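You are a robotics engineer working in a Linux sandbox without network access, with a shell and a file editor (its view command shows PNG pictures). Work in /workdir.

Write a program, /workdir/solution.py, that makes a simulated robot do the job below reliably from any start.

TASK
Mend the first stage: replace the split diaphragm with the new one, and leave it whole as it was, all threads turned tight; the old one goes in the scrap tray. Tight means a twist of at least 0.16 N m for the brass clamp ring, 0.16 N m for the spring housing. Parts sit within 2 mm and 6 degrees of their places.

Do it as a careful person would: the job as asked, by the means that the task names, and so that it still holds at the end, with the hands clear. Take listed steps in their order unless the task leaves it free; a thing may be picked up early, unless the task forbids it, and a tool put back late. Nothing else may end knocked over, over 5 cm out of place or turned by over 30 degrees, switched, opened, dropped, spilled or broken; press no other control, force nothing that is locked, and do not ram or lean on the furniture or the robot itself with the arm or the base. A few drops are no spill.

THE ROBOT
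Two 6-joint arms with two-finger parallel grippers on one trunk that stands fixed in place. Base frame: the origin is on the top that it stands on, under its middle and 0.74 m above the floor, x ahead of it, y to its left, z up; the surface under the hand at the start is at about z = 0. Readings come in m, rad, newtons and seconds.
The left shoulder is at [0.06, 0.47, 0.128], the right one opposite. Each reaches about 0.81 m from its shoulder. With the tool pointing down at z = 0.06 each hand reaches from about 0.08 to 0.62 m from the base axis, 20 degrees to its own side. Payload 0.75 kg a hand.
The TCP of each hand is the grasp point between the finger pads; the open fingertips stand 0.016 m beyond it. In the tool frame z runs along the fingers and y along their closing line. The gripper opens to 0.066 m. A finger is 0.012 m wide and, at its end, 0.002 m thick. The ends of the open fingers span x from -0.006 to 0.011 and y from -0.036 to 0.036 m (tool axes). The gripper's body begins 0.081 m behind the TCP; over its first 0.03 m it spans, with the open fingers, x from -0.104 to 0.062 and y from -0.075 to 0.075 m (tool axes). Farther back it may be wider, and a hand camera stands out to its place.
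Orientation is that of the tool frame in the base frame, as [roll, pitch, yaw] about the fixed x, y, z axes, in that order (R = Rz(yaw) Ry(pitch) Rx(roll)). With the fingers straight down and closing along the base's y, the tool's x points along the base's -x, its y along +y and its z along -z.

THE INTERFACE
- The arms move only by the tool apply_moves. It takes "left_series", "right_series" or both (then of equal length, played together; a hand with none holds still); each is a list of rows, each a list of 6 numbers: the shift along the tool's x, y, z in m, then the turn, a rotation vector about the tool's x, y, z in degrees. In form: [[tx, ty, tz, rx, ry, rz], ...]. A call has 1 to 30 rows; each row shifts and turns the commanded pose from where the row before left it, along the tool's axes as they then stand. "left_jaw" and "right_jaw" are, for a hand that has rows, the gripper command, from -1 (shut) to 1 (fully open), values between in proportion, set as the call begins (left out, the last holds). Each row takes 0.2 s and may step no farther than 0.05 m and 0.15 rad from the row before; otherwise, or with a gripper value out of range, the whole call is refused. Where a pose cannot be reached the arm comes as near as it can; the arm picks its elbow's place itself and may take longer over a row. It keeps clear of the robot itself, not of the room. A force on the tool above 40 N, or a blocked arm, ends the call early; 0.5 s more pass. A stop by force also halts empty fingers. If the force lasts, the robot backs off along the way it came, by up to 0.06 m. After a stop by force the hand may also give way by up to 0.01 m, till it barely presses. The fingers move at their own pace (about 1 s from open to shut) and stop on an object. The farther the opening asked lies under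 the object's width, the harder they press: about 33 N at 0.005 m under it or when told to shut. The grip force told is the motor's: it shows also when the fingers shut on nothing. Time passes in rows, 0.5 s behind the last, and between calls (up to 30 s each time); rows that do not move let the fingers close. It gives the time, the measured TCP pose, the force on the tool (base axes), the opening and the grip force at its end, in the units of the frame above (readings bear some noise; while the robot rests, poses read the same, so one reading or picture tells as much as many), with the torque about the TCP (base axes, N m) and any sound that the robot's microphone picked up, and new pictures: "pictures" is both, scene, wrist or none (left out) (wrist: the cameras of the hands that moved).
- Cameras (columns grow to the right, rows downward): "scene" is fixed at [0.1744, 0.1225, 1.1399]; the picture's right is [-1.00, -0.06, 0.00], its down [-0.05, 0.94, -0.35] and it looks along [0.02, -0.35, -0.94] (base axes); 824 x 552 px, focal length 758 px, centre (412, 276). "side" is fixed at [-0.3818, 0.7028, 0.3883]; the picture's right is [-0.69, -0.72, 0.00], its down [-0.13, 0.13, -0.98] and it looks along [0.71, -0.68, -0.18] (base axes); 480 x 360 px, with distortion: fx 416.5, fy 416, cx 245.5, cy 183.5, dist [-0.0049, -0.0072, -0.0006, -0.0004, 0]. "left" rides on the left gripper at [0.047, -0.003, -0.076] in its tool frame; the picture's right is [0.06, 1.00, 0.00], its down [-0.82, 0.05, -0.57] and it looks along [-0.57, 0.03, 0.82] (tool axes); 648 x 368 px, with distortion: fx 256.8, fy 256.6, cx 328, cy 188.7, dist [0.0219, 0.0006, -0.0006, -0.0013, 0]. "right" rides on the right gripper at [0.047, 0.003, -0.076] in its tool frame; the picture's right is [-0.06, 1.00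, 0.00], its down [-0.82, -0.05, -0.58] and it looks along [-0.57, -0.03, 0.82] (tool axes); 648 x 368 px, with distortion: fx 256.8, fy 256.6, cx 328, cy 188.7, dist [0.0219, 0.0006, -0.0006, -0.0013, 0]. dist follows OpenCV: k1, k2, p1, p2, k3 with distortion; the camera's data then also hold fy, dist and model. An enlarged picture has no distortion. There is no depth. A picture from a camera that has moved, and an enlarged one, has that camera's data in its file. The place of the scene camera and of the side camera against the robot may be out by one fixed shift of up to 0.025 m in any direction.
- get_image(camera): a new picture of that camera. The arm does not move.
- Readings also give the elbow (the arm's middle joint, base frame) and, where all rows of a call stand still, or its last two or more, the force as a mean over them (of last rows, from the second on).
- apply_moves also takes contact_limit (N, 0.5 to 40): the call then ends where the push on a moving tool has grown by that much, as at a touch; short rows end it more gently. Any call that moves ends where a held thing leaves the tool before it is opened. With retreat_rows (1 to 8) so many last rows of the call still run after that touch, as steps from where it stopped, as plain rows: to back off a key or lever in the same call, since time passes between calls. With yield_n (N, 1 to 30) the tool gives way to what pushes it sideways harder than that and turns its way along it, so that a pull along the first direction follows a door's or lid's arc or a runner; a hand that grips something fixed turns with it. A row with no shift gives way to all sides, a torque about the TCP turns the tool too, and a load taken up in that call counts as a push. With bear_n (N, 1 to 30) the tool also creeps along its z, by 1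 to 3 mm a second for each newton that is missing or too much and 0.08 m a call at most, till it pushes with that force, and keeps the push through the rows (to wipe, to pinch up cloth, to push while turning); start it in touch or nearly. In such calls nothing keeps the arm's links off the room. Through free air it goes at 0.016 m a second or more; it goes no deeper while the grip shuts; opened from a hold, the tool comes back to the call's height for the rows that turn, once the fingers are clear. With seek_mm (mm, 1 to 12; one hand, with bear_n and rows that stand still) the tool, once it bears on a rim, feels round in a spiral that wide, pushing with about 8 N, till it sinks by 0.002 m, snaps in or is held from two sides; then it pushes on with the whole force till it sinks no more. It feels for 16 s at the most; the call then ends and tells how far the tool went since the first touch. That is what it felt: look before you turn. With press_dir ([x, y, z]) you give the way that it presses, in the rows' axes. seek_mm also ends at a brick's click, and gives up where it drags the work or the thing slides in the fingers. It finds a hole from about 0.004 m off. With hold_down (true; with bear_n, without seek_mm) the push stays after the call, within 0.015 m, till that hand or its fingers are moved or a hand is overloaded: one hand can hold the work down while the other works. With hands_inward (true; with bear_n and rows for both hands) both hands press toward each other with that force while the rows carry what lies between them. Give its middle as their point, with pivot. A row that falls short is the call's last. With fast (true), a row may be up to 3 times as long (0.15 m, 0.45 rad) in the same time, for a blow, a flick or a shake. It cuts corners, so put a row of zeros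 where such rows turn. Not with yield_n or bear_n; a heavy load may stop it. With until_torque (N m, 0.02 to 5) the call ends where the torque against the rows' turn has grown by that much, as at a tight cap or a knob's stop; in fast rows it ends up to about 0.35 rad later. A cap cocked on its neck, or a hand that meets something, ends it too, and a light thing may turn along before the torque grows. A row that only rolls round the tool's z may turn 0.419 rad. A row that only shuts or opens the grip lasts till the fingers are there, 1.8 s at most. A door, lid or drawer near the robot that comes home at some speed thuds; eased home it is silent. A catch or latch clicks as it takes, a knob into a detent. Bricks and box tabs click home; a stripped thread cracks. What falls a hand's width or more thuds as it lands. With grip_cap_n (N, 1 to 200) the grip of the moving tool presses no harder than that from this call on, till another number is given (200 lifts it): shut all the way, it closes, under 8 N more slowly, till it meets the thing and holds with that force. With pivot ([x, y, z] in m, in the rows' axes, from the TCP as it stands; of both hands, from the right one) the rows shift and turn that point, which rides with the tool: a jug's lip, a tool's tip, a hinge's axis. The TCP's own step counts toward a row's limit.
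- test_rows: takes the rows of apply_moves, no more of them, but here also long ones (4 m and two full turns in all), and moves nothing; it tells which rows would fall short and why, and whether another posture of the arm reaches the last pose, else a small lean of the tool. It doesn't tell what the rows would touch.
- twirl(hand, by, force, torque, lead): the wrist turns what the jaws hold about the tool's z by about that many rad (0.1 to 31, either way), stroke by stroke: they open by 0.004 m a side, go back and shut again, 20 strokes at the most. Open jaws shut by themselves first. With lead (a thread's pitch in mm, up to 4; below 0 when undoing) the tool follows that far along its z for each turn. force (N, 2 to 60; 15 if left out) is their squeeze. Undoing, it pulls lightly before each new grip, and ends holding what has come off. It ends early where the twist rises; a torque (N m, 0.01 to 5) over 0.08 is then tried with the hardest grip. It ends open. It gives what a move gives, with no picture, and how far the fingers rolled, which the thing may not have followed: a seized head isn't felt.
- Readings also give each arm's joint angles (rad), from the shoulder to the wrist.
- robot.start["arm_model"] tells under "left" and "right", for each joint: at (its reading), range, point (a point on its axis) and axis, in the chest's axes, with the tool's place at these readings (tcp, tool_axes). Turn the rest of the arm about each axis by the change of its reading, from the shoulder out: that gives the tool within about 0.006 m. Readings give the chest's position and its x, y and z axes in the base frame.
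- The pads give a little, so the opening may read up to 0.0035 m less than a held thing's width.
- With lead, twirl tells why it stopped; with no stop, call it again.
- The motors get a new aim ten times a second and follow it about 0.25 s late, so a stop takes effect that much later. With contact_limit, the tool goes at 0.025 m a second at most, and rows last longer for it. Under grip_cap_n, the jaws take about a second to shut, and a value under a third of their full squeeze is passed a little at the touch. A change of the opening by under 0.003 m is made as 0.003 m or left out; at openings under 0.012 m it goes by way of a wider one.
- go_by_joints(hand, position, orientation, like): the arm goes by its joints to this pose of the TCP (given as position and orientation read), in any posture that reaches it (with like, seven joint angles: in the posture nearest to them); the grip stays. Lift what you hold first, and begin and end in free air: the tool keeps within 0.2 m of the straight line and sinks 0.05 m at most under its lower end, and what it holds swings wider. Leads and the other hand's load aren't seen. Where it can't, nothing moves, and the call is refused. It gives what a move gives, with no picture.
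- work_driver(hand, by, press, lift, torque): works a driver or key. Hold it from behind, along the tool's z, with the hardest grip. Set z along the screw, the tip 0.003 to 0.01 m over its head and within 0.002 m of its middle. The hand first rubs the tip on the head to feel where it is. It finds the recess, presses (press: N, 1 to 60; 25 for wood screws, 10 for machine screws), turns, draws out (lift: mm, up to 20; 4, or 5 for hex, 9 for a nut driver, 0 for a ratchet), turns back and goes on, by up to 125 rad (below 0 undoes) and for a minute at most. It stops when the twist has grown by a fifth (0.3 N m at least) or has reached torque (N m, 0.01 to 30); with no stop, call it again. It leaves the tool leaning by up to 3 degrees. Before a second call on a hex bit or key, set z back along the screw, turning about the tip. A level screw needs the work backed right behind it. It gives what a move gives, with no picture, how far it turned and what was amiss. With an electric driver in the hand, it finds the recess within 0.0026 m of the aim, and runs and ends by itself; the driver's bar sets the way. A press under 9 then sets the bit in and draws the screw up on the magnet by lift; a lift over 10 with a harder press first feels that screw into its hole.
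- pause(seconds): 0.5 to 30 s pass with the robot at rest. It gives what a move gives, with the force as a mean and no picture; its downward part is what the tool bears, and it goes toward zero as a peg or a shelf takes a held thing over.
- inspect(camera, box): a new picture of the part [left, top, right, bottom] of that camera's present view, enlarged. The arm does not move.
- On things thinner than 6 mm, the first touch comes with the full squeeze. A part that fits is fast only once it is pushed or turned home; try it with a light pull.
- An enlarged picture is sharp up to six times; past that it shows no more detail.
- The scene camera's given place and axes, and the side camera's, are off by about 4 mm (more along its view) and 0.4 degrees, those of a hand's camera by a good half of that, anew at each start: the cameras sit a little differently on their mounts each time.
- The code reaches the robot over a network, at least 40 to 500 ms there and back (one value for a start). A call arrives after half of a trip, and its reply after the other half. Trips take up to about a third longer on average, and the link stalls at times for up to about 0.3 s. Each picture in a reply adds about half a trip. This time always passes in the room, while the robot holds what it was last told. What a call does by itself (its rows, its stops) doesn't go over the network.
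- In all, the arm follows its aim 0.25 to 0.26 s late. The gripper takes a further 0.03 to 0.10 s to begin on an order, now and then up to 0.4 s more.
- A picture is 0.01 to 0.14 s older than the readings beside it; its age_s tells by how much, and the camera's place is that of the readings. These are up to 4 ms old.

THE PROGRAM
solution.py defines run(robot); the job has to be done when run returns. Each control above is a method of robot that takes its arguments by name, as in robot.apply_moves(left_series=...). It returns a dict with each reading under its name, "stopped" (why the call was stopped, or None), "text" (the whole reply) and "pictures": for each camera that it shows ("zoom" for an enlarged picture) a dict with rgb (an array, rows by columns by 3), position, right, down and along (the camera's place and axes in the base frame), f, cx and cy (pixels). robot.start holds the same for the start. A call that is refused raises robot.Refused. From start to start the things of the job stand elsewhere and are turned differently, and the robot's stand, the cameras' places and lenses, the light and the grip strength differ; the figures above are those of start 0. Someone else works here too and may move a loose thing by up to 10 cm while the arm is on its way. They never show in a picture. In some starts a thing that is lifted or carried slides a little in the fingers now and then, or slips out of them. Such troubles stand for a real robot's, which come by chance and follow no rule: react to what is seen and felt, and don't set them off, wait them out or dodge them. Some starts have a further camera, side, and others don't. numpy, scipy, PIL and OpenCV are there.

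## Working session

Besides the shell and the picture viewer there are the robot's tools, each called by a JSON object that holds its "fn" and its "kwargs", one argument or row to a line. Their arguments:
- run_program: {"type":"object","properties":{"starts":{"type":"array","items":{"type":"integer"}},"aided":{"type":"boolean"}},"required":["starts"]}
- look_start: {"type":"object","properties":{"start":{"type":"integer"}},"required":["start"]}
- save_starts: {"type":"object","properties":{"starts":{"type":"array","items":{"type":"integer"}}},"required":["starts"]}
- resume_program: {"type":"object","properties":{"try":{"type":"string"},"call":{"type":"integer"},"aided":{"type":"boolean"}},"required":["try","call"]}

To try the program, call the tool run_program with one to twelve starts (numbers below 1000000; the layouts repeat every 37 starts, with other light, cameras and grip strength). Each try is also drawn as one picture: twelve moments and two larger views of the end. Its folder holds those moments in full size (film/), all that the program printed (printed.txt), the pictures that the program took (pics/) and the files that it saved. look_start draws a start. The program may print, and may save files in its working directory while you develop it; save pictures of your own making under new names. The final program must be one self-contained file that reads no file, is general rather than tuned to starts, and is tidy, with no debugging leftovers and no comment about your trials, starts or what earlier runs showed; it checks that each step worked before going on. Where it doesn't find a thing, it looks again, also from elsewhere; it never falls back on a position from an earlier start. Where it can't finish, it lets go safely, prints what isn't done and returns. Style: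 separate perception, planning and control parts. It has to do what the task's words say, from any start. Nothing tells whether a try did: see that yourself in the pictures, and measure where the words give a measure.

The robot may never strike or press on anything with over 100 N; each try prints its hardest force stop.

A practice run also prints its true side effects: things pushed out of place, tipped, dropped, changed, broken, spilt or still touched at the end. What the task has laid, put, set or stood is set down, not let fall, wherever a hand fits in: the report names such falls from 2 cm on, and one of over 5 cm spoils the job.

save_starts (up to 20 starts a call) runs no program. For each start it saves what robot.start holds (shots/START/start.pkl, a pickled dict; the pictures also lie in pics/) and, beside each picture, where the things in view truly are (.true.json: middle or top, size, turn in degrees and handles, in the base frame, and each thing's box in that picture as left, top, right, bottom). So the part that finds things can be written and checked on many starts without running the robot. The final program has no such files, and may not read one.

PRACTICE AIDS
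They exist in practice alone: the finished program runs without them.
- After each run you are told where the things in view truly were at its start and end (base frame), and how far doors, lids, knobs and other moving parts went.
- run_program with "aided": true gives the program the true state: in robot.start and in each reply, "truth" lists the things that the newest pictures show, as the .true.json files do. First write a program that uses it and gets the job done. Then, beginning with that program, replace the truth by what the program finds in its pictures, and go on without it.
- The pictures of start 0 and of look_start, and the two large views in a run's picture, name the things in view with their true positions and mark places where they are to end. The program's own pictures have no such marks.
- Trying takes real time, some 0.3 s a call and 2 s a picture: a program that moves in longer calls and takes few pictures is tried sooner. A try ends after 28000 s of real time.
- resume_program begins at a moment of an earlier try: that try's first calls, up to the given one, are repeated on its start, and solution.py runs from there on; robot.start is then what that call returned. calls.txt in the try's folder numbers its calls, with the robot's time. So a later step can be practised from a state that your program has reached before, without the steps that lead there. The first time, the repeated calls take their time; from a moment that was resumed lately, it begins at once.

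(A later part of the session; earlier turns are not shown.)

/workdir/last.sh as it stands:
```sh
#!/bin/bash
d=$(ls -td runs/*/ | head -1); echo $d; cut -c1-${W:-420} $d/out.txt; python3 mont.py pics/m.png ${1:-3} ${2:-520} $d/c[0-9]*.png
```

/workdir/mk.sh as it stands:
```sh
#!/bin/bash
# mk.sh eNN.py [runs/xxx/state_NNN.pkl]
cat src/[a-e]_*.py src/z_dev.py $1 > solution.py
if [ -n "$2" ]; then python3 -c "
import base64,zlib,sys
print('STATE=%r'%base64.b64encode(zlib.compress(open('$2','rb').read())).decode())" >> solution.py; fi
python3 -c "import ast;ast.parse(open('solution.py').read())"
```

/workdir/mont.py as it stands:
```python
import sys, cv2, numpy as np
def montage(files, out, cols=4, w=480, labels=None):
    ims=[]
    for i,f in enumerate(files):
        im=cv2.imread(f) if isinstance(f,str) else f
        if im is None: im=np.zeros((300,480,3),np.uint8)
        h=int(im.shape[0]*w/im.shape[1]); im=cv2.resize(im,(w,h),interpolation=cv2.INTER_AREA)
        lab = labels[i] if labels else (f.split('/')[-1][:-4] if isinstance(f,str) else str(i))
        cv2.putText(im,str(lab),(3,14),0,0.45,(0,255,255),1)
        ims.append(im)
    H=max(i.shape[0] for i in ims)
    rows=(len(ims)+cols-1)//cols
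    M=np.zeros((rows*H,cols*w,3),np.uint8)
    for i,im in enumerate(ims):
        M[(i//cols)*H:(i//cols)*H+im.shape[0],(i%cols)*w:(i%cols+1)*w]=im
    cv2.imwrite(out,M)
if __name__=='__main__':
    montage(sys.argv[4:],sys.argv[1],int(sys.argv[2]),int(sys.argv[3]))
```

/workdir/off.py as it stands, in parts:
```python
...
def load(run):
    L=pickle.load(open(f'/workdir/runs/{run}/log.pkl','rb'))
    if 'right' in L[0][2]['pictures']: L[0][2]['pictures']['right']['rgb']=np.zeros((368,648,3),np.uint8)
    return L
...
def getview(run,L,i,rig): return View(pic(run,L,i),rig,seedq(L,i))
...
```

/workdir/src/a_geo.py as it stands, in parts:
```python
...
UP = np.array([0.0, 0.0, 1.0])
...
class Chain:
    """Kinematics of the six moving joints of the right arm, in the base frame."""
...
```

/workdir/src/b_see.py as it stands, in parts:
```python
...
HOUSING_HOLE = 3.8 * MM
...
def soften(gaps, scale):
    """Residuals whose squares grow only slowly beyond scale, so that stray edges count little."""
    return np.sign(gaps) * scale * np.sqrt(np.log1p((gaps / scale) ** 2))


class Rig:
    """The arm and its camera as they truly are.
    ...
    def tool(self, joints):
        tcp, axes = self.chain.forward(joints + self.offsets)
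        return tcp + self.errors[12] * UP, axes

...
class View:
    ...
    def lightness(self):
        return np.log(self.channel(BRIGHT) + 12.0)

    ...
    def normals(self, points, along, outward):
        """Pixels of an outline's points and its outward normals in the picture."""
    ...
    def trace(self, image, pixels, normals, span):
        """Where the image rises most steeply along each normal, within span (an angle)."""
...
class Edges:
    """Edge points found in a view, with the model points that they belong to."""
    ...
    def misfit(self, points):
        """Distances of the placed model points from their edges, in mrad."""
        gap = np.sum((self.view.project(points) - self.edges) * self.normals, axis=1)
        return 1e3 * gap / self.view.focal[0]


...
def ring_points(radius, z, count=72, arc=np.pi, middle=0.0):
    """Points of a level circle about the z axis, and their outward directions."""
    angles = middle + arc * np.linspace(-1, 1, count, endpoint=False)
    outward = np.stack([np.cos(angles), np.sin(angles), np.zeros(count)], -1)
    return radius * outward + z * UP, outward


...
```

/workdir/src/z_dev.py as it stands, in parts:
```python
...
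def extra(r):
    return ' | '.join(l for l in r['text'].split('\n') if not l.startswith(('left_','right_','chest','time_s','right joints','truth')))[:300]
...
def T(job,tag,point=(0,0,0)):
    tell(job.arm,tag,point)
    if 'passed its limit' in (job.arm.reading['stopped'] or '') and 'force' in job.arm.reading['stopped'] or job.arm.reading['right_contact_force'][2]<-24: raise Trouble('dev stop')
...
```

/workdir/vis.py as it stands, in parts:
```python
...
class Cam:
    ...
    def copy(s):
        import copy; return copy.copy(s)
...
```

```bash
cd /workdir && grep "#69 undo" runs/016_start2/out.txt; grep "truth spring" runs/016_start1/out.txt; grep "pull\|undo" runs/016_start1/out.txt | cut -c1-150; cd runs/016_start2; python3 ../../mont.py ../../pics/m.png 3 520 c021_zoom.png c027_zoom.png c047_zoom.png c061_zoom.png c070_zoom.png c075_zoom.png
```

```text
#69 undo t=114 p=[ 284.  -328.8   81.2] tilt=[-1.3 -0.7] j6=-0.41 F=[-6, -10, 0] Tz=-0.06 w=0.0 g=25 stopped in row 10 (right hand): the held thing left the tool; the commanded pose is now the measured one stopped in row 10 (right hand): the held thing left the tool; the commanded pose is now the measured one
  #21 truth spring [291, -348, 72] yaw -81 tilt 0 ; first [291, -348, 0] yaw -81 tilt 0
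  #27 truth spring [291, -348, 72] yaw -81 tilt 0 ; first [291, -348, 0] yaw -81 tilt 0
  #29 truth spring [291, -348, 73] yaw 84 tilt 0 ; first [291, -348, 0] yaw -81 tilt 0
  #36 truth spring [291, -348, 74] yaw 55 tilt 0 ; first [291, -348, 0] yaw -81 tilt 0
  #41 truth spring [291, -348, 76] yaw 22 tilt 0 ; first [291, -348, 0] yaw -81 tilt 0
  #47 truth spring [291, -348, 77] yaw -6 tilt 0 ; first [291, -348, 0] yaw -81 tilt 0
  #52 truth spring [291, -349, 78] yaw -36 tilt 1 ; first [291, -348, 0] yaw -81 tilt 0
  #59 truth spring [291, -348, 79] yaw -66 tilt 1 ; first [291, -348, 0] yaw -81 tilt 0
  #67 truth spring [291, -349, 79] yaw -96 tilt 0 ; first [291, -348, 0] yaw -81 tilt 0
  #76 truth spring [291, -349, 80] yaw -128 tilt 0 ; first [291, -348, 0] yaw -81 tilt 0
#28 undo t=30 p=[ 293.4 -359.    72. ] tilt=[-0.6  1.1] j6=-2.86 F=[-7, -3, -3] Tz=-0.2 w=47.4 g=31  
#35 undo t=42 p=[ 294.1 -358.8   73.7] tilt=[-0.5  0.9] j6=-2.87 F=[0, 1, -1] Tz=-0.12 w=48.1 g=32  
#40 undo t=53 p=[ 294.6 -358.7   75.8] tilt=[-0.6  1.2] j6=-2.88 F=[0, 2, -1] Tz=-0.08 w=47.9 g=31  
#46 undo t=64 p=[ 294.8 -358.8   76.6] tilt=[-0.7  1. ] j6=-2.87 F=[-1, 2, -2] Tz=-0.12 w=47.4 g=32  
#51 undo t=74 p=[ 294.6 -359.4   78.5] tilt=[-0.8  1.2] j6=-2.88 F=[-1, 2, 0] Tz=-0.03 w=48.3 g=32  
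#58 undo t=86 p=[ 294.7 -358.8   79.3] tilt=[-0.7  1. ] j6=-2.87 F=[-1, 0, 0] Tz=-0.06 w=47.9 g=32  
#60 pull t=88 p=[ 295.8 -358.8   82.3] tilt=[ 0.2 -0.1] j6=-2.89 F=[9, 4, 0] Tz=0.0 w=47.9 g=32  
#61 pull t=88 p=[ 295.6 -358.7   83. ] tilt=[ 0.2 -0.3] j6=-2.89 F=[6, 3, -4] Tz=0.0 w=47.9 g=32  
#66 undo t=100 p=[ 294.6 -358.8   80.3] tilt=[ 0.4 -0.6] j6=-2.86 F=[0, 1, 0] Tz=-0.04 w=47.4 g=31  
#68 pull t=101 p=[ 295.  -358.8   84.4] tilt=[ 0.1 -0.1] j6=-2.87 F=[-7, -4, -5] Tz=0.01 w=47.4 g=32  
#69 pull t=102 p=[ 294.3 -359.3   85.2] tilt=[-0.1  0.2] j6=-2.87 F=[-6, -2, -5] Tz=-0.02 w=47.4 g=31  
#75 undo t=114 p=[ 294.2 -359.    82.6] tilt=[ 0.2 -0.2] j6=-2.86 F=[-2, 0, -1] Tz=-0.03 w=48.3 g=32  
#77 pull t=115 p=[ 293.9 -359.2   85.7] tilt=[0.  0.2] j6=-2.88 F=[-2, -2, -6] Tz=-0.07 w=48.3 g=33  
#78 pull t=117 p=[ 293.7 -359.3   86.8] tilt=[-0.1  0.3] j6=-2.88 F=[-2, 0, -8] Tz=-0.07 w=48.3 g=32  
```

View /workdir/pics/m.png

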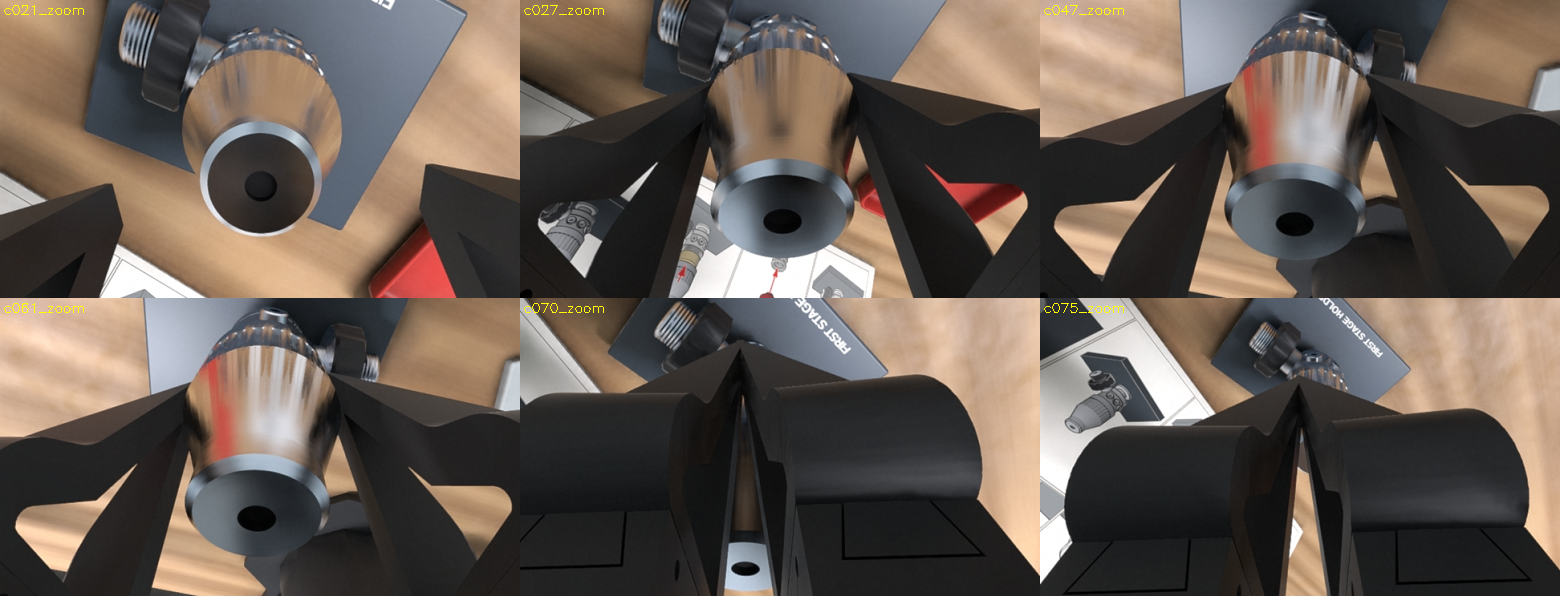

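```bash
cd /workdir && cat >> off.py <<'E'
def rig_of(L):
    ch=Chain(L[0][2]); return Rig(ch,L[0][2])
def view_at(run,L,i,rig):
    rig.errors=L[i][2]['rig'].copy(); return getview(run,L,i,rig)
E
cat > t9.py <<'E'
from off import *
for run in ('016_start0','016_start1','016_start2'):
    L=load(run); rig=rig_of(L); print(run)
    for i,(n,k,d) in enumerate(L):
        if n=='inspect' and d.get('tag') and d['tag'][0]=='spring housing':
            v=view_at(run,L,i,rig); p=d['tag'][1].copy()
            m,out=ring_points(HOUSING_HOLE,71.3e-3,40)
            for span in (0.08,0.03,0.01):
                px,nn=v.normals(p+m,np.cross(UP,out),out); e,s=v.trace(v.lightness(),px,nn,span); E=Edges(v,m,e,nn,s>0.05)
                p0=p.copy(); p=least_squares(lambda q:np.r_[soften(E.misfit(q+E.model),100*span),(q[2]-d['tag'][1][2])/1e-4],p,x_scale=1e-3).x
            tcp,ax=rig.tool(v.joints)
            print(i,(p*1e3).round(1),'in tool top',(ax.T@(p+71.3e-3*UP-tcp)*1e3).round(1),'low',(ax.T@(p+14e-3*UP-tcp)*1e3).round(1),np.abs(E.misfit(p+E.model)).mean().round(1),len(E.model))
E
python3 t9.py
```

```text
016_start0
21 [ 280.9 -307.2   72. ] in tool top [-9.   0.2 29.5] low [-8.7  0.3 86.8] 2.9 13
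31 [ 273.  -312.5   72.2] in tool top [  0.5   0.5 -43.5] low [ 0.3  0.2 13.8] 2.5 40
33 [ 272.7 -312.7   72.8] in tool top [ -0.6   0.1 -43.4] low [-0.3  0.1 13.9] 2.8 40
42 [ 273.2 -312.5   74.3] in tool top [  0.2   0.3 -42.1] low [ 0.5  0.  15.2] 2.1 40
48 [ 273.1 -312.4   75.6] in tool top [  0.3  -0.  -41.9] low [ 0.4 -0.1 15.4] 2.5 40
53 [ 272.7 -312.7   77. ] in tool top [ -0.   -0.3 -41.8] low [ 0.1  0.  15.5] 2.9 40
58 [ 272.2 -312.3   78.3] in tool top [ -0.2  -0.8 -41.5] low [-0.2 -0.1 15.8] 2.5 40
64 [ 274.8 -312.5   79.7] in tool top [  2.5  -0.6 -41.6] low [ 2.7  0.4 15.7] 2.5 40
69 [ 272.6 -312.2  153.2] in tool top [  2.1  -0.7 -41.3] low [ 1.9 -0.9 16. ] 2.6 40
72 [191.6 -72.3  14. ] in tool top [  2.   -0.8 -41.3] low [ 1.  -0.7 16. ] 2.3 40
83 [190.5 -68.5   0.3] in tool top [ 2.6 -0.2 28.1] low [ 2.4 -0.3 85.4] 1.3 40
016_start1
21 [ 294.7 -358.8   72. ] in tool top [ 0.6 -0.2 28.6] low [ 0.9 -0.5 85.9] 1.3 40
27 [ 294.7 -358.3   72.1] in tool top [  1.1   0.3 -41. ] low [ 0.5  0.1 16.3] 2.7 40
29 [ 293.4 -359.6   72.9] in tool top [ -1.    0.7 -41.2] low [ 0.3  0.3 16.1] 2.5 40
36 [ 293.7 -359.9   74.3] in tool top [ -1.4   0.6 -42.4] low [-0.5  0.3 14.9] 2.1 40
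41 [ 293.7 -359.7   75.6] in tool top [ -1.4   0.6 -41. ] low [-0.1  0.3 16.3] 2.2 40
47 [ 293.6 -359.6   77. ] in tool top [ -1.6   0.7 -41.5] low [-0.4  0.2 15.7] 2.2 40
52 [ 294.4 -360.7   78.3] in tool top [ -1.2   1.4 -39.8] low [ 0.2  0.9 17.5] 2.8 40
59 [ 295.3 -358.8   79.8] in tool top [  0.4   0.  -42.5] low [ 1.6 -0.4 14.8] 1.6 40
67 [ 296.2 -359.6   81. ] in tool top [  2.5   0.3 -41.2] low [ 1.9  0.4 16. ] 0.3 40
76 [ 296.4 -359.2   82.1] in tool top [  3.2   0.2 -41. ] low [ 3.   0.3 16.3] 0.7 40
016_start2
21 [ 290.9 -307.9   72. ] in tool top [-9.2 -3.2 29.8] low [-8.7 -3.4 87.1] 2.9 13
27 [ 282.1 -312.2   72.2] in tool top [  0.4   0.2 -42.5] low [ 0.5 -0.1 14.8] 1.6 40
29 [ 280.9 -311.6   72.9] in tool top [ -0.4  -0.3 -42.3] low [-0.3  0.  15. ] 2.2 40
35 [ 281.3 -311.4   74.3] in tool top [  0.   -0.5 -42. ] low [ 0.5  0.1 15.2] 1.5 40
41 [ 281.1 -311.3   75.6] in tool top [ -0.4  -0.8 -41.9] low [ 0.1  0.2 15.4] 1.7 40
47 [ 280.9 -311.5   77. ] in tool top [ -1.2  -1.3 -41.2] low [-0.6  0.1 16. ] 2.0 40
55 [ 280.5 -312.7   78.4] in tool top [ -2.2  -0.8 -41.5] low [-1.7  0.9 15.8] 2.0 40
61 [ 282.5 -311.7   79.7] in tool top [  0.3  -1.3 -40.7] low [ 1.1  0.7 16.6] 3.2 40
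70 [ 286.4 -310.4   80.9] in tool top [-16.4   4.9 -41.2] low [-17.3   6.1  16.1] 3.0 17
75 [ 283.2 -336.5  152.5] in tool top [ -0.6   2.5 -40.8] low [-0.2  2.6 16.5] 2.9 8
78 [195.2 -88.8  10.6] in tool top [  3.7   4.6 -40.7] low [ 2.6  3.6 16.5] 3.3 17
89 [200.1 -80.1  -4.7] in tool top [ 2.3  0.7 27.1] low [ 1.8  0.8 84.4] nan 0/workdir/t9.py:12: RuntimeWarning: Mean of empty slice.
  print(i,(p*1e3).round(1),'in tool top',(ax.T@(p+71.3e-3*UP-tcp)*1e3).round(1),'low',(ax.T@(p+14e-3*UP-tcp)*1e3).round(1),np.abs(E.misfit(p+E.model)).mean().round(1),len(E.model))
numpy/_core/_methods.py:144: RuntimeWarning: invalid value encountered in scalar divide
  ret = ret.dtype.type(ret / rcount)
```

View /workdir/runs/016_start2/film.png

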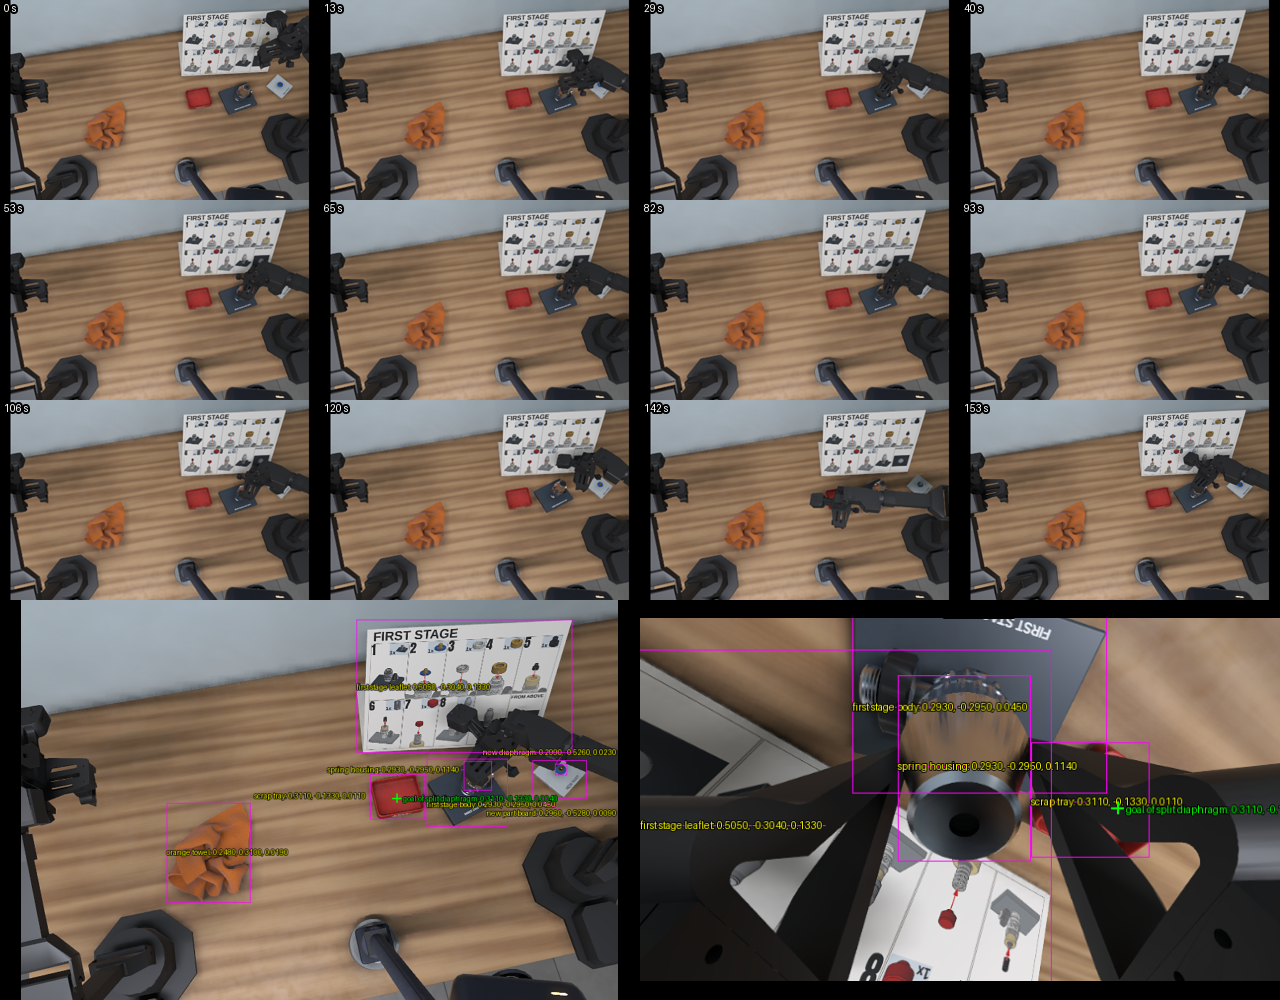

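```bash
cd /workdir && python3 - <<'E'
import pickle
L=pickle.load(open('runs/016_start2/log.pkl','rb'))
for i in range(62,70): print(i,L[i][0],{k:(v if k!='right_series' else (len(v),[round(x,4) for x in v[0]])) for k,v in L[i][1].items()})
E
sed -n 60,70p runs/016_start2/calls.txt
cat > e21.py <<'E'
def main(r):
    def p(tag,x): print(tag,x['time_s'],x['right_position'],x['right_contact_force'],x['right_torque'],x['right_gripper_width'],x['right_grasp_force'],x['right_joint angles'][6],x['stopped'],[ (t['centre'],t['yaw'],t['tilt']) for t in x.get('truth',[]) if t['name'] in('spring housing','first stage body')])
    p('s',r.start); p('pic',r.get_image(camera='right'))
    for k in range(8):
        x=r.apply_moves(right_series=[[0,0,-0.00009,0,0,-20.6]]*2,pictures='wrist'); p('roll',x)
        if x['stopped']: break
E
./mk.sh e21.py
```

```text
62 apply_moves {'right_series': (3, [-0.0031, -0.0031, -0.006, -1.7245, 1.3153, 0.3871])}
63 apply_moves {'right_series': (2, [-0.0, 0.0, -0.0018, -0.0, 0.0, 0.0])}
64 apply_moves {'right_series': (1, [0.0003, -0.0003, 0.0034, 0.018, -0.5066, 0.0895]), 'right_jaw': 0.8181818181818181}
65 apply_moves {'right_series': (15, [0.0, 0.0, -0.0, 0.0, 0.0, 21.7458])}
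66 apply_moves {'right_series': (5, [-0.0004, 0.0008, 0.0021, -0.0, -0.0, -0.0])}
67 apply_moves {'right_series': (3, [-0.0004, -0.001, 0.0018, -0.0, -0.0, 0.0])}
68 apply_moves {'right_series': (1, [0.0017, 0.0008, -0.0058, -0.1557, 0.922, -0.0542]), 'right_jaw': -1.0}
69 apply_moves {'right_series': (16, [0.0, 0.0, -0.0001, 0.0, 0.0, -20.5776])}
60 98.2 s apply_moves
61 98.4 s inspect
62 99.9 s apply_moves
63 101.0 s apply_moves
64 102.4 s apply_moves
65 106.2 s apply_moves
66 107.9 s apply_moves
67 109.2 s apply_moves
68 110.7 s apply_moves
69 113.6 s apply_moves
70 113.8 s inspect
```

{"fn": "resume_program", "kwargs": {
  "try": "016_start2",
  "call": 68,
  "aided": true
}}

```text
start 2: the program ran to its end; ended at 111 s after 1 calls; force stops 0; side effects: reducer housing is still touched; picture: runs/017_start2/film.png
truly, at the start (base frame, m): first stage body middle [0.275, -0.31, 0.045], turned -82.0 degrees; new diaphragm middle [0.299, -0.526, 0.023], turned -57.0 degrees; spring housing middle [0.275, -0.31, 0.108], turned -82.0 degrees; reducer scrap top [0.311, -0.133, 0.004], turned -91.0 degrees; orange towel middle [0.248, 0.31, 0.019], its own corners [[0.218, 0.262, 0.003], [0.162, 0.346, 0.003], [0.197, 0.359, 0.04], [0.371, 0.225, 0.003]], 36% lying open; first stage leaflet middle [0.505, -0.304, 0.133], turned -98.0 degrees; scrap tray middle [0.311, -0.133, 0.011], turned -91.0 degrees; new part board middle [0.296, -0.528, 0.009], turned -57.0 degrees
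truly, at the end (base frame, m): first stage body middle [0.275, -0.31, 0.045], turned -82.0 degrees; new diaphragm middle [0.299, -0.526, 0.023], turned -57.0 degrees; spring housing middle [0.275, -0.31, 0.114], turned -69.0 degrees; reducer scrap top [0.311, -0.133, 0.004], turned -91.0 degrees; scrap tray middle [0.311, -0.133, 0.011], turned -91.0 degrees; first stage leaflet middle [0.505, -0.304, 0.133], turned -98.0 degrees; new part board middle [0.296, -0.528, 0.009], turned -57.0 degrees; orange towel middle [0.248, 0.31, 0.019], its own corners [[0.218, 0.262, 0.003], [0.162, 0.346, 0.003], [0.197, 0.359, 0.04], [0.371, 0.225, 0.003]], 36% lying open
```

```bash
cd /workdir && ./last.sh 3 520
```

```text
runs/017_start2/
s 110.7 [0.2755, -0.3155, 0.1091] [3.7, 4.2, -0.2] [-0.32, 0.05, -0.04] 0.0483 32.5 2.866 None [([0.275, -0.31, 0.045], -82.0, 0), ([0.275, -0.31, 0.114], -69.0, 0)]
Traceback (most recent call last):
  File "solution.py", line 956, in run
    try: main(r)
         ~~~~^^^
  File "solution.py", line 961, in main
    p('s',r.start); p('pic',r.get_image(camera='right'))
                    ~^^^^^^^^^^^^^^^^^^^^^^^^^^^^^^^^^^^
  File "solution.py", line 960, in p
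    def p(tag,x): print(tag,x['time_s'],x['right_position'],x['right_contact_force'],x['right_torque'],x['right_gripper_width'],x['right_grasp_force'],x['right_joint angles'][6],x['stopped'],[ (t['centre'],t['yaw'],t['tilt']) for t in x.get('truth',[]) if t['name'] in('spring housing','first stage body')])
                            ~^^^^^^^^^^
KeyError: 'time_s'
```

```bash
cd /workdir && sed -i "s/; p('pic',r.get_image(camera='right'))/; r.get_image(camera='right')/" e21.py && ./mk.sh e21.py
```

```text
(no output)
```

{"fn": "resume_program", "kwargs": {
  "try": "016_start2",
  "call": 68,
  "aided": true
}}

```text
start 2: the program ran to its end; ended at 116 s after 4 calls; force stops 0; side effects: reducer housing is still touched; picture: runs/018_start2/film.png
truly, at the start (base frame, m): first stage body middle [0.275, -0.31, 0.045], turned -82.0 degrees; new diaphragm middle [0.299, -0.526, 0.023], turned -57.0 degrees; spring housing middle [0.275, -0.31, 0.108], turned -82.0 degrees; reducer scrap top [0.311, -0.133, 0.004], turned -91.0 degrees; orange towel middle [0.248, 0.31, 0.019], its own corners [[0.218, 0.262, 0.003], [0.162, 0.346, 0.003], [0.197, 0.359, 0.04], [0.371, 0.225, 0.003]], 36% lying open; first stage leaflet middle [0.505, -0.304, 0.133], turned -98.0 degrees; scrap tray middle [0.311, -0.133, 0.011], turned -91.0 degrees; new part board middle [0.296, -0.528, 0.009], turned -57.0 degrees
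truly, at the end (base frame, m): first stage body middle [0.301, -0.32, 0.047], turned -60.0 degrees; new diaphragm middle [0.299, -0.526, 0.023], turned -57.0 degrees; spring housing middle [0.303, -0.319, 0.115], turned -108.0 degrees; reducer scrap top [0.311, -0.133, 0.004], turned -91.0 degrees; scrap tray middle [0.311, -0.133, 0.011], turned -91.0 degrees; first stage leaflet middle [0.505, -0.304, 0.133], turned -98.0 degrees; new part board middle [0.296, -0.528, 0.009], turned -57.0 degrees; orange towel middle [0.248, 0.31, 0.019], its own corners [[0.218, 0.262, 0.003], [0.162, 0.346, 0.003], [0.197, 0.359, 0.04], [0.371, 0.225, 0.003]], 36% lying open
```

```bash
cd /workdir && ./last.sh 3 520
```

```text
runs/018_start2/
s 110.7 [0.2755, -0.3155, 0.1091] [3.7, 4.2, -0.2] [-0.32, 0.05, -0.04] 0.0483 32.5 2.866 None [([0.275, -0.31, 0.045], -82.0, 0), ([0.275, -0.31, 0.114], -69.0, 0)]
roll 112.3 [0.2756, -0.3157, 0.1092] [2.4, 2.1, 0.2] [-0.02, 0.06, -0.69] 0.0477 31.4 2.203 None [([0.275, -0.31, 0.045], -82.0, 0), ([0.275, -0.31, 0.114], -67.0, 0)]
roll 114.0 [0.2655, -0.3079, 0.1095] [-10.5, 10.2, 7.7] [-0.24, 0.03, -0.19] 0.0416 32.6 1.447 None [([0.276, -0.314, 0.045], -77.0, 0), ([0.276, -0.314, 0.114], -63.0, 0)]
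roll 115.6 [0.27, -0.3178, 0.1127] [-6.3, -3.9, 1.6] [0.28, -0.51, -0.1] 0.0 26.1 0.756 stopped in row 2 (right hand): the held thing left the tool; the commanded pose is now the measured one [([0.301, -0.32, 0.047], -60.0, 2), ([0.303, -0.319, 0.115], -106.0, 2)]
```

View /workdir/pics/m.png

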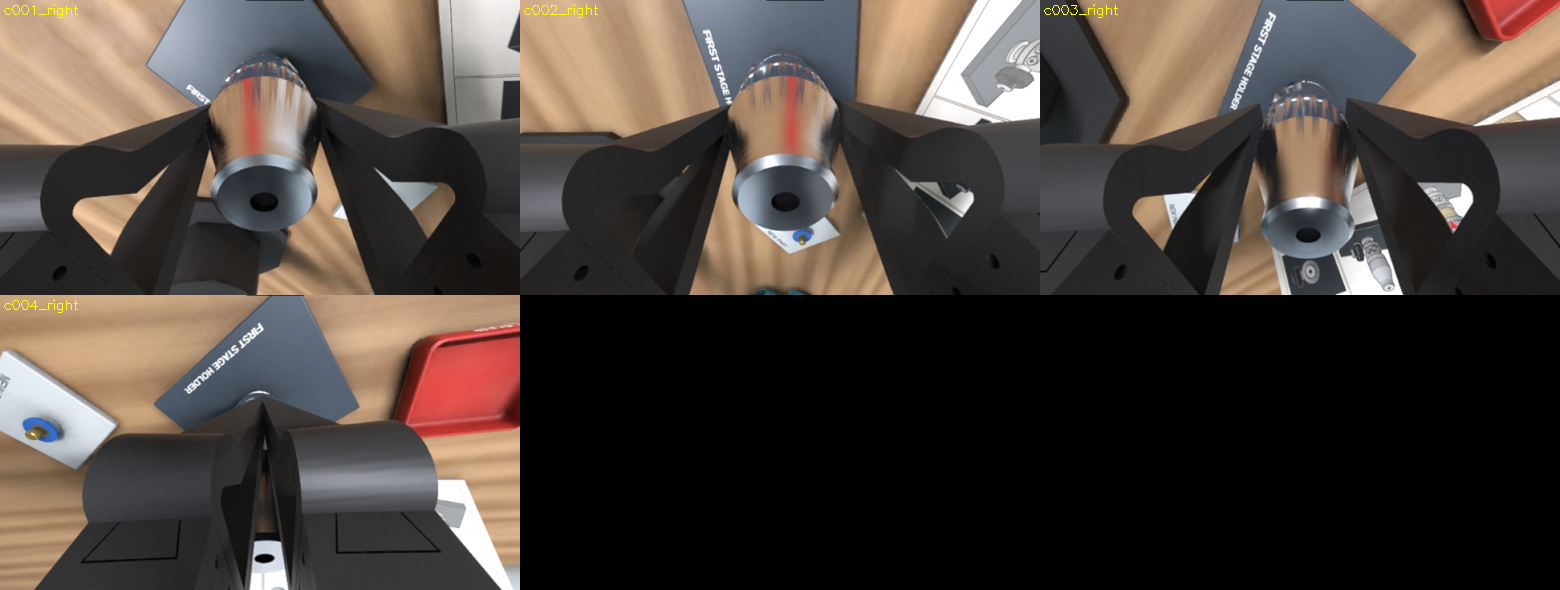

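```bash
cd /workdir && cat > e21.py <<'E'
def main(r):
    def p(tag,x): print(tag,x['time_s'],x['right_position'],x['right_contact_force'],x['right_torque'],x['right_gripper_width'],x['right_grasp_force'],x['right_joint angles'][6],[ (t['centre'],t['yaw'],t['tilt']) for t in x.get('truth',[]) if t['name'] in('spring housing','first stage body')],extra(x))
    def m(tag,rows,**k): p(tag,r.apply_moves(right_series=rows,pictures='wrist',**k))
    Z=[[0]*6]
    m('open',Z,right_jaw=0.85); m('roll',[[0,0,0,0,0,-20]]*8); m('shut',Z,right_jaw=-1)
    m('undo',[[0,0,0,0,0,-2]]*10,until_torque=0.3)
    m('rest',Z)
    m('do',[[0,0,0,0,0,2]]*10,until_torque=0.3)
    m('do',[[0,0,0,0,0,2]]*20,until_torque=0.3)
    m('undo',[[0,0,0,0,0,-2]]*30,until_torque=0.3)
    m('undo',[[0,0,0,0,0,-2]]*10,until_torque=0.3)
    for k in range(5): m('up',[[0,0,-0.0015,0,0,0]]*2)
E
./mk.sh e21.py
```

```text
(no output)
```

{"fn": "resume_program", "kwargs": {
  "try": "016_start2",
  "call": 68,
  "aided": true
}}

```text
start 2: the program ran to its end; ended at 144 s after 14 calls; force stops 0; side effects: reducer housing is still touched; picture: runs/019_start2/film.png
truly, at the start (base frame, m): first stage body middle [0.275, -0.31, 0.045], turned -82.0 degrees; new diaphragm middle [0.299, -0.526, 0.023], turned -57.0 degrees; spring housing middle [0.275, -0.31, 0.108], turned -82.0 degrees; reducer scrap top [0.311, -0.133, 0.004], turned -91.0 degrees; orange towel middle [0.248, 0.31, 0.019], its own corners [[0.218, 0.262, 0.003], [0.162, 0.346, 0.003], [0.197, 0.359, 0.04], [0.371, 0.225, 0.003]], 36% lying open; first stage leaflet middle [0.505, -0.304, 0.133], turned -98.0 degrees; scrap tray middle [0.311, -0.133, 0.011], turned -91.0 degrees; new part board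 middle [0.296, -0.528, 0.009], turned -57.0 degrees
truly, at the end (base frame, m): first stage body middle [0.275, -0.31, 0.045], turned -82.0 degrees; new diaphragm middle [0.299, -0.526, 0.023], turned -57.0 degrees; spring housing middle [0.274, -0.311, 0.121], turned -48.0 degrees; reducer scrap top [0.311, -0.133, 0.004], turned -91.0 degrees; scrap tray middle [0.311, -0.133, 0.011], turned -91.0 degrees; first stage leaflet middle [0.505, -0.304, 0.133], turned -98.0 degrees; new part board middle [0.296, -0.528, 0.009], turned -57.0 degrees; orange towel middle [0.248, 0.31, 0.019], its own corners [[0.218, 0.262, 0.003], [0.162, 0.346, 0.003], [0.197, 0.359, 0.04], [0.371, 0.225, 0.003]], 36% lying open
```

```bash
cd /workdir && ./last.sh 3 520
```

```text
runs/019_start2/
open 111.8 [0.2755, -0.3155, 0.1091] [2.3, 2.1, -0.2] [-0.04, 0.13, -0.02] 0.0611 0.0 2.866 [([0.275, -0.31, 0.045], -82.0, 0), ([0.275, -0.31, 0.114], -69.0, 0)] 
roll 114.3 [0.2755, -0.3153, 0.1093] [2.5, 3.2, -2.0] [0.02, -0.01, -0.02] 0.0611 0.0 0.087 [([0.275, -0.31, 0.045], -82.0, 0), ([0.275, -0.31, 0.114], -69.0, 0)] 
shut 116.2 [0.275, -0.3157, 0.1093] [3.7, 4.0, -0.6] [-0.2, 0.27, -0.01] 0.0481 32.8 0.082 [([0.275, -0.31, 0.045], -82.0, 0), ([0.275, -0.31, 0.114], -69.0, 0)] 
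undo 119.0 [0.2751, -0.3158, 0.1094] [1.7, 0.9, 0.3] [0.0, -0.06, 0.06] 0.0475 31.1 -0.084 [([0.275, -0.31, 0.045], -82.0, 0), ([0.275, -0.31, 0.114], -68.0, 0)] stopped in row 6 (right hand): the torque grew by the amount asked; the commanded pose is now the measured one
rest 120.1 [0.2751, -0.3158, 0.1094] [0.7, 0.3, -0.3] [0.02, -0.02, 0.03] 0.0475 30.4 -0.084 [([0.275, -0.31, 0.045], -82.0, 0), ([0.275, -0.31, 0.114], -68.0, 0)] 
do 123.0 [0.2747, -0.3158, 0.1094] [1.5, 2.2, 0.5] [-0.45, 0.07, 0.03] 0.0475 30.9 0.271 [([0.275, -0.31, 0.045], -82.0, 0), ([0.275, -0.31, 0.114], -88.0, 0)] 
do 127.8 [0.2747, -0.3154, 0.1094] [-0.5, 1.5, 0.5] [-0.48, 0.13, 0.09] 0.0475 30.1 0.96 [([0.275, -0.31, 0.045], -82.0, 0), ([0.275, -0.31, 0.114], -127.0, 0)] 
undo 134.6 [0.2749, -0.316, 0.1095] [-1.0, -0.2, 0.7] [-0.01, 0.14, -0.03] 0.0475 30.3 -0.077 [([0.275, -0.31, 0.045], -82.0, 0), ([0.275, -0.31, 0.114], -68.0, 0)] 
undo 137.4 [0.2751, -0.3158, 0.1096] [-2.3, -2.1, 0.2] [-0.01, 0.1, -0.06] 0.0475 30.6 -0.421 [([0.275, -0.31, 0.045], -82.0, 0), ([0.275, -0.31, 0.114], -49.0, 0)] 
up 138.7 [0.2747, -0.3162, 0.1097] [-0.4, 0.4, -0.5] [0.23, -0.21, -0.06] 0.0475 30.3 -0.422 [([0.275, -0.31, 0.045], -82.0, 0), ([0.274, -0.31, 0.114], -48.0, 0)] 
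up 139.9 [0.2747, -0.3162, 0.1108] [1.1, 1.6, -3.1] [0.23, -0.3, -0.06] 0.0475 30.5 -0.424 [([0.275, -0.31, 0.045], -82.0, 0), ([0.274, -0.31, 0.115], -48.0, 0)] 
up 141.1 [0.2741, -0.3167, 0.1128] [-0.6, -0.9, -6.6] [0.18, -0.22, -0.01] 0.0475 30.8 -0.424 [([0.275, -0.31, 0.045], -82.0, 0), ([0.274, -0.311, 0.117], -48.0, 1)] 
up 142.3 [0.2739, -0.3167, 0.1157] [-0.9, 0.7, -7.5] [0.14, -0.16, -0.03] 0.0475 31.2 -0.424 [([0.275, -0.31, 0.045], -82.0, 0), ([0.274, -0.311, 0.12], -48.0, 1)] 
up 143.6 [0.274, -0.3164, 0.1167] [1.1, 1.5, -9.4] [0.17, -0.23, 0.03] 0.0475 30.9 -0.424 [([0.275, -0.31, 0.045], -82.0, 0), ([0.274, -0.311, 0.121], -48.0, 1)] 
```

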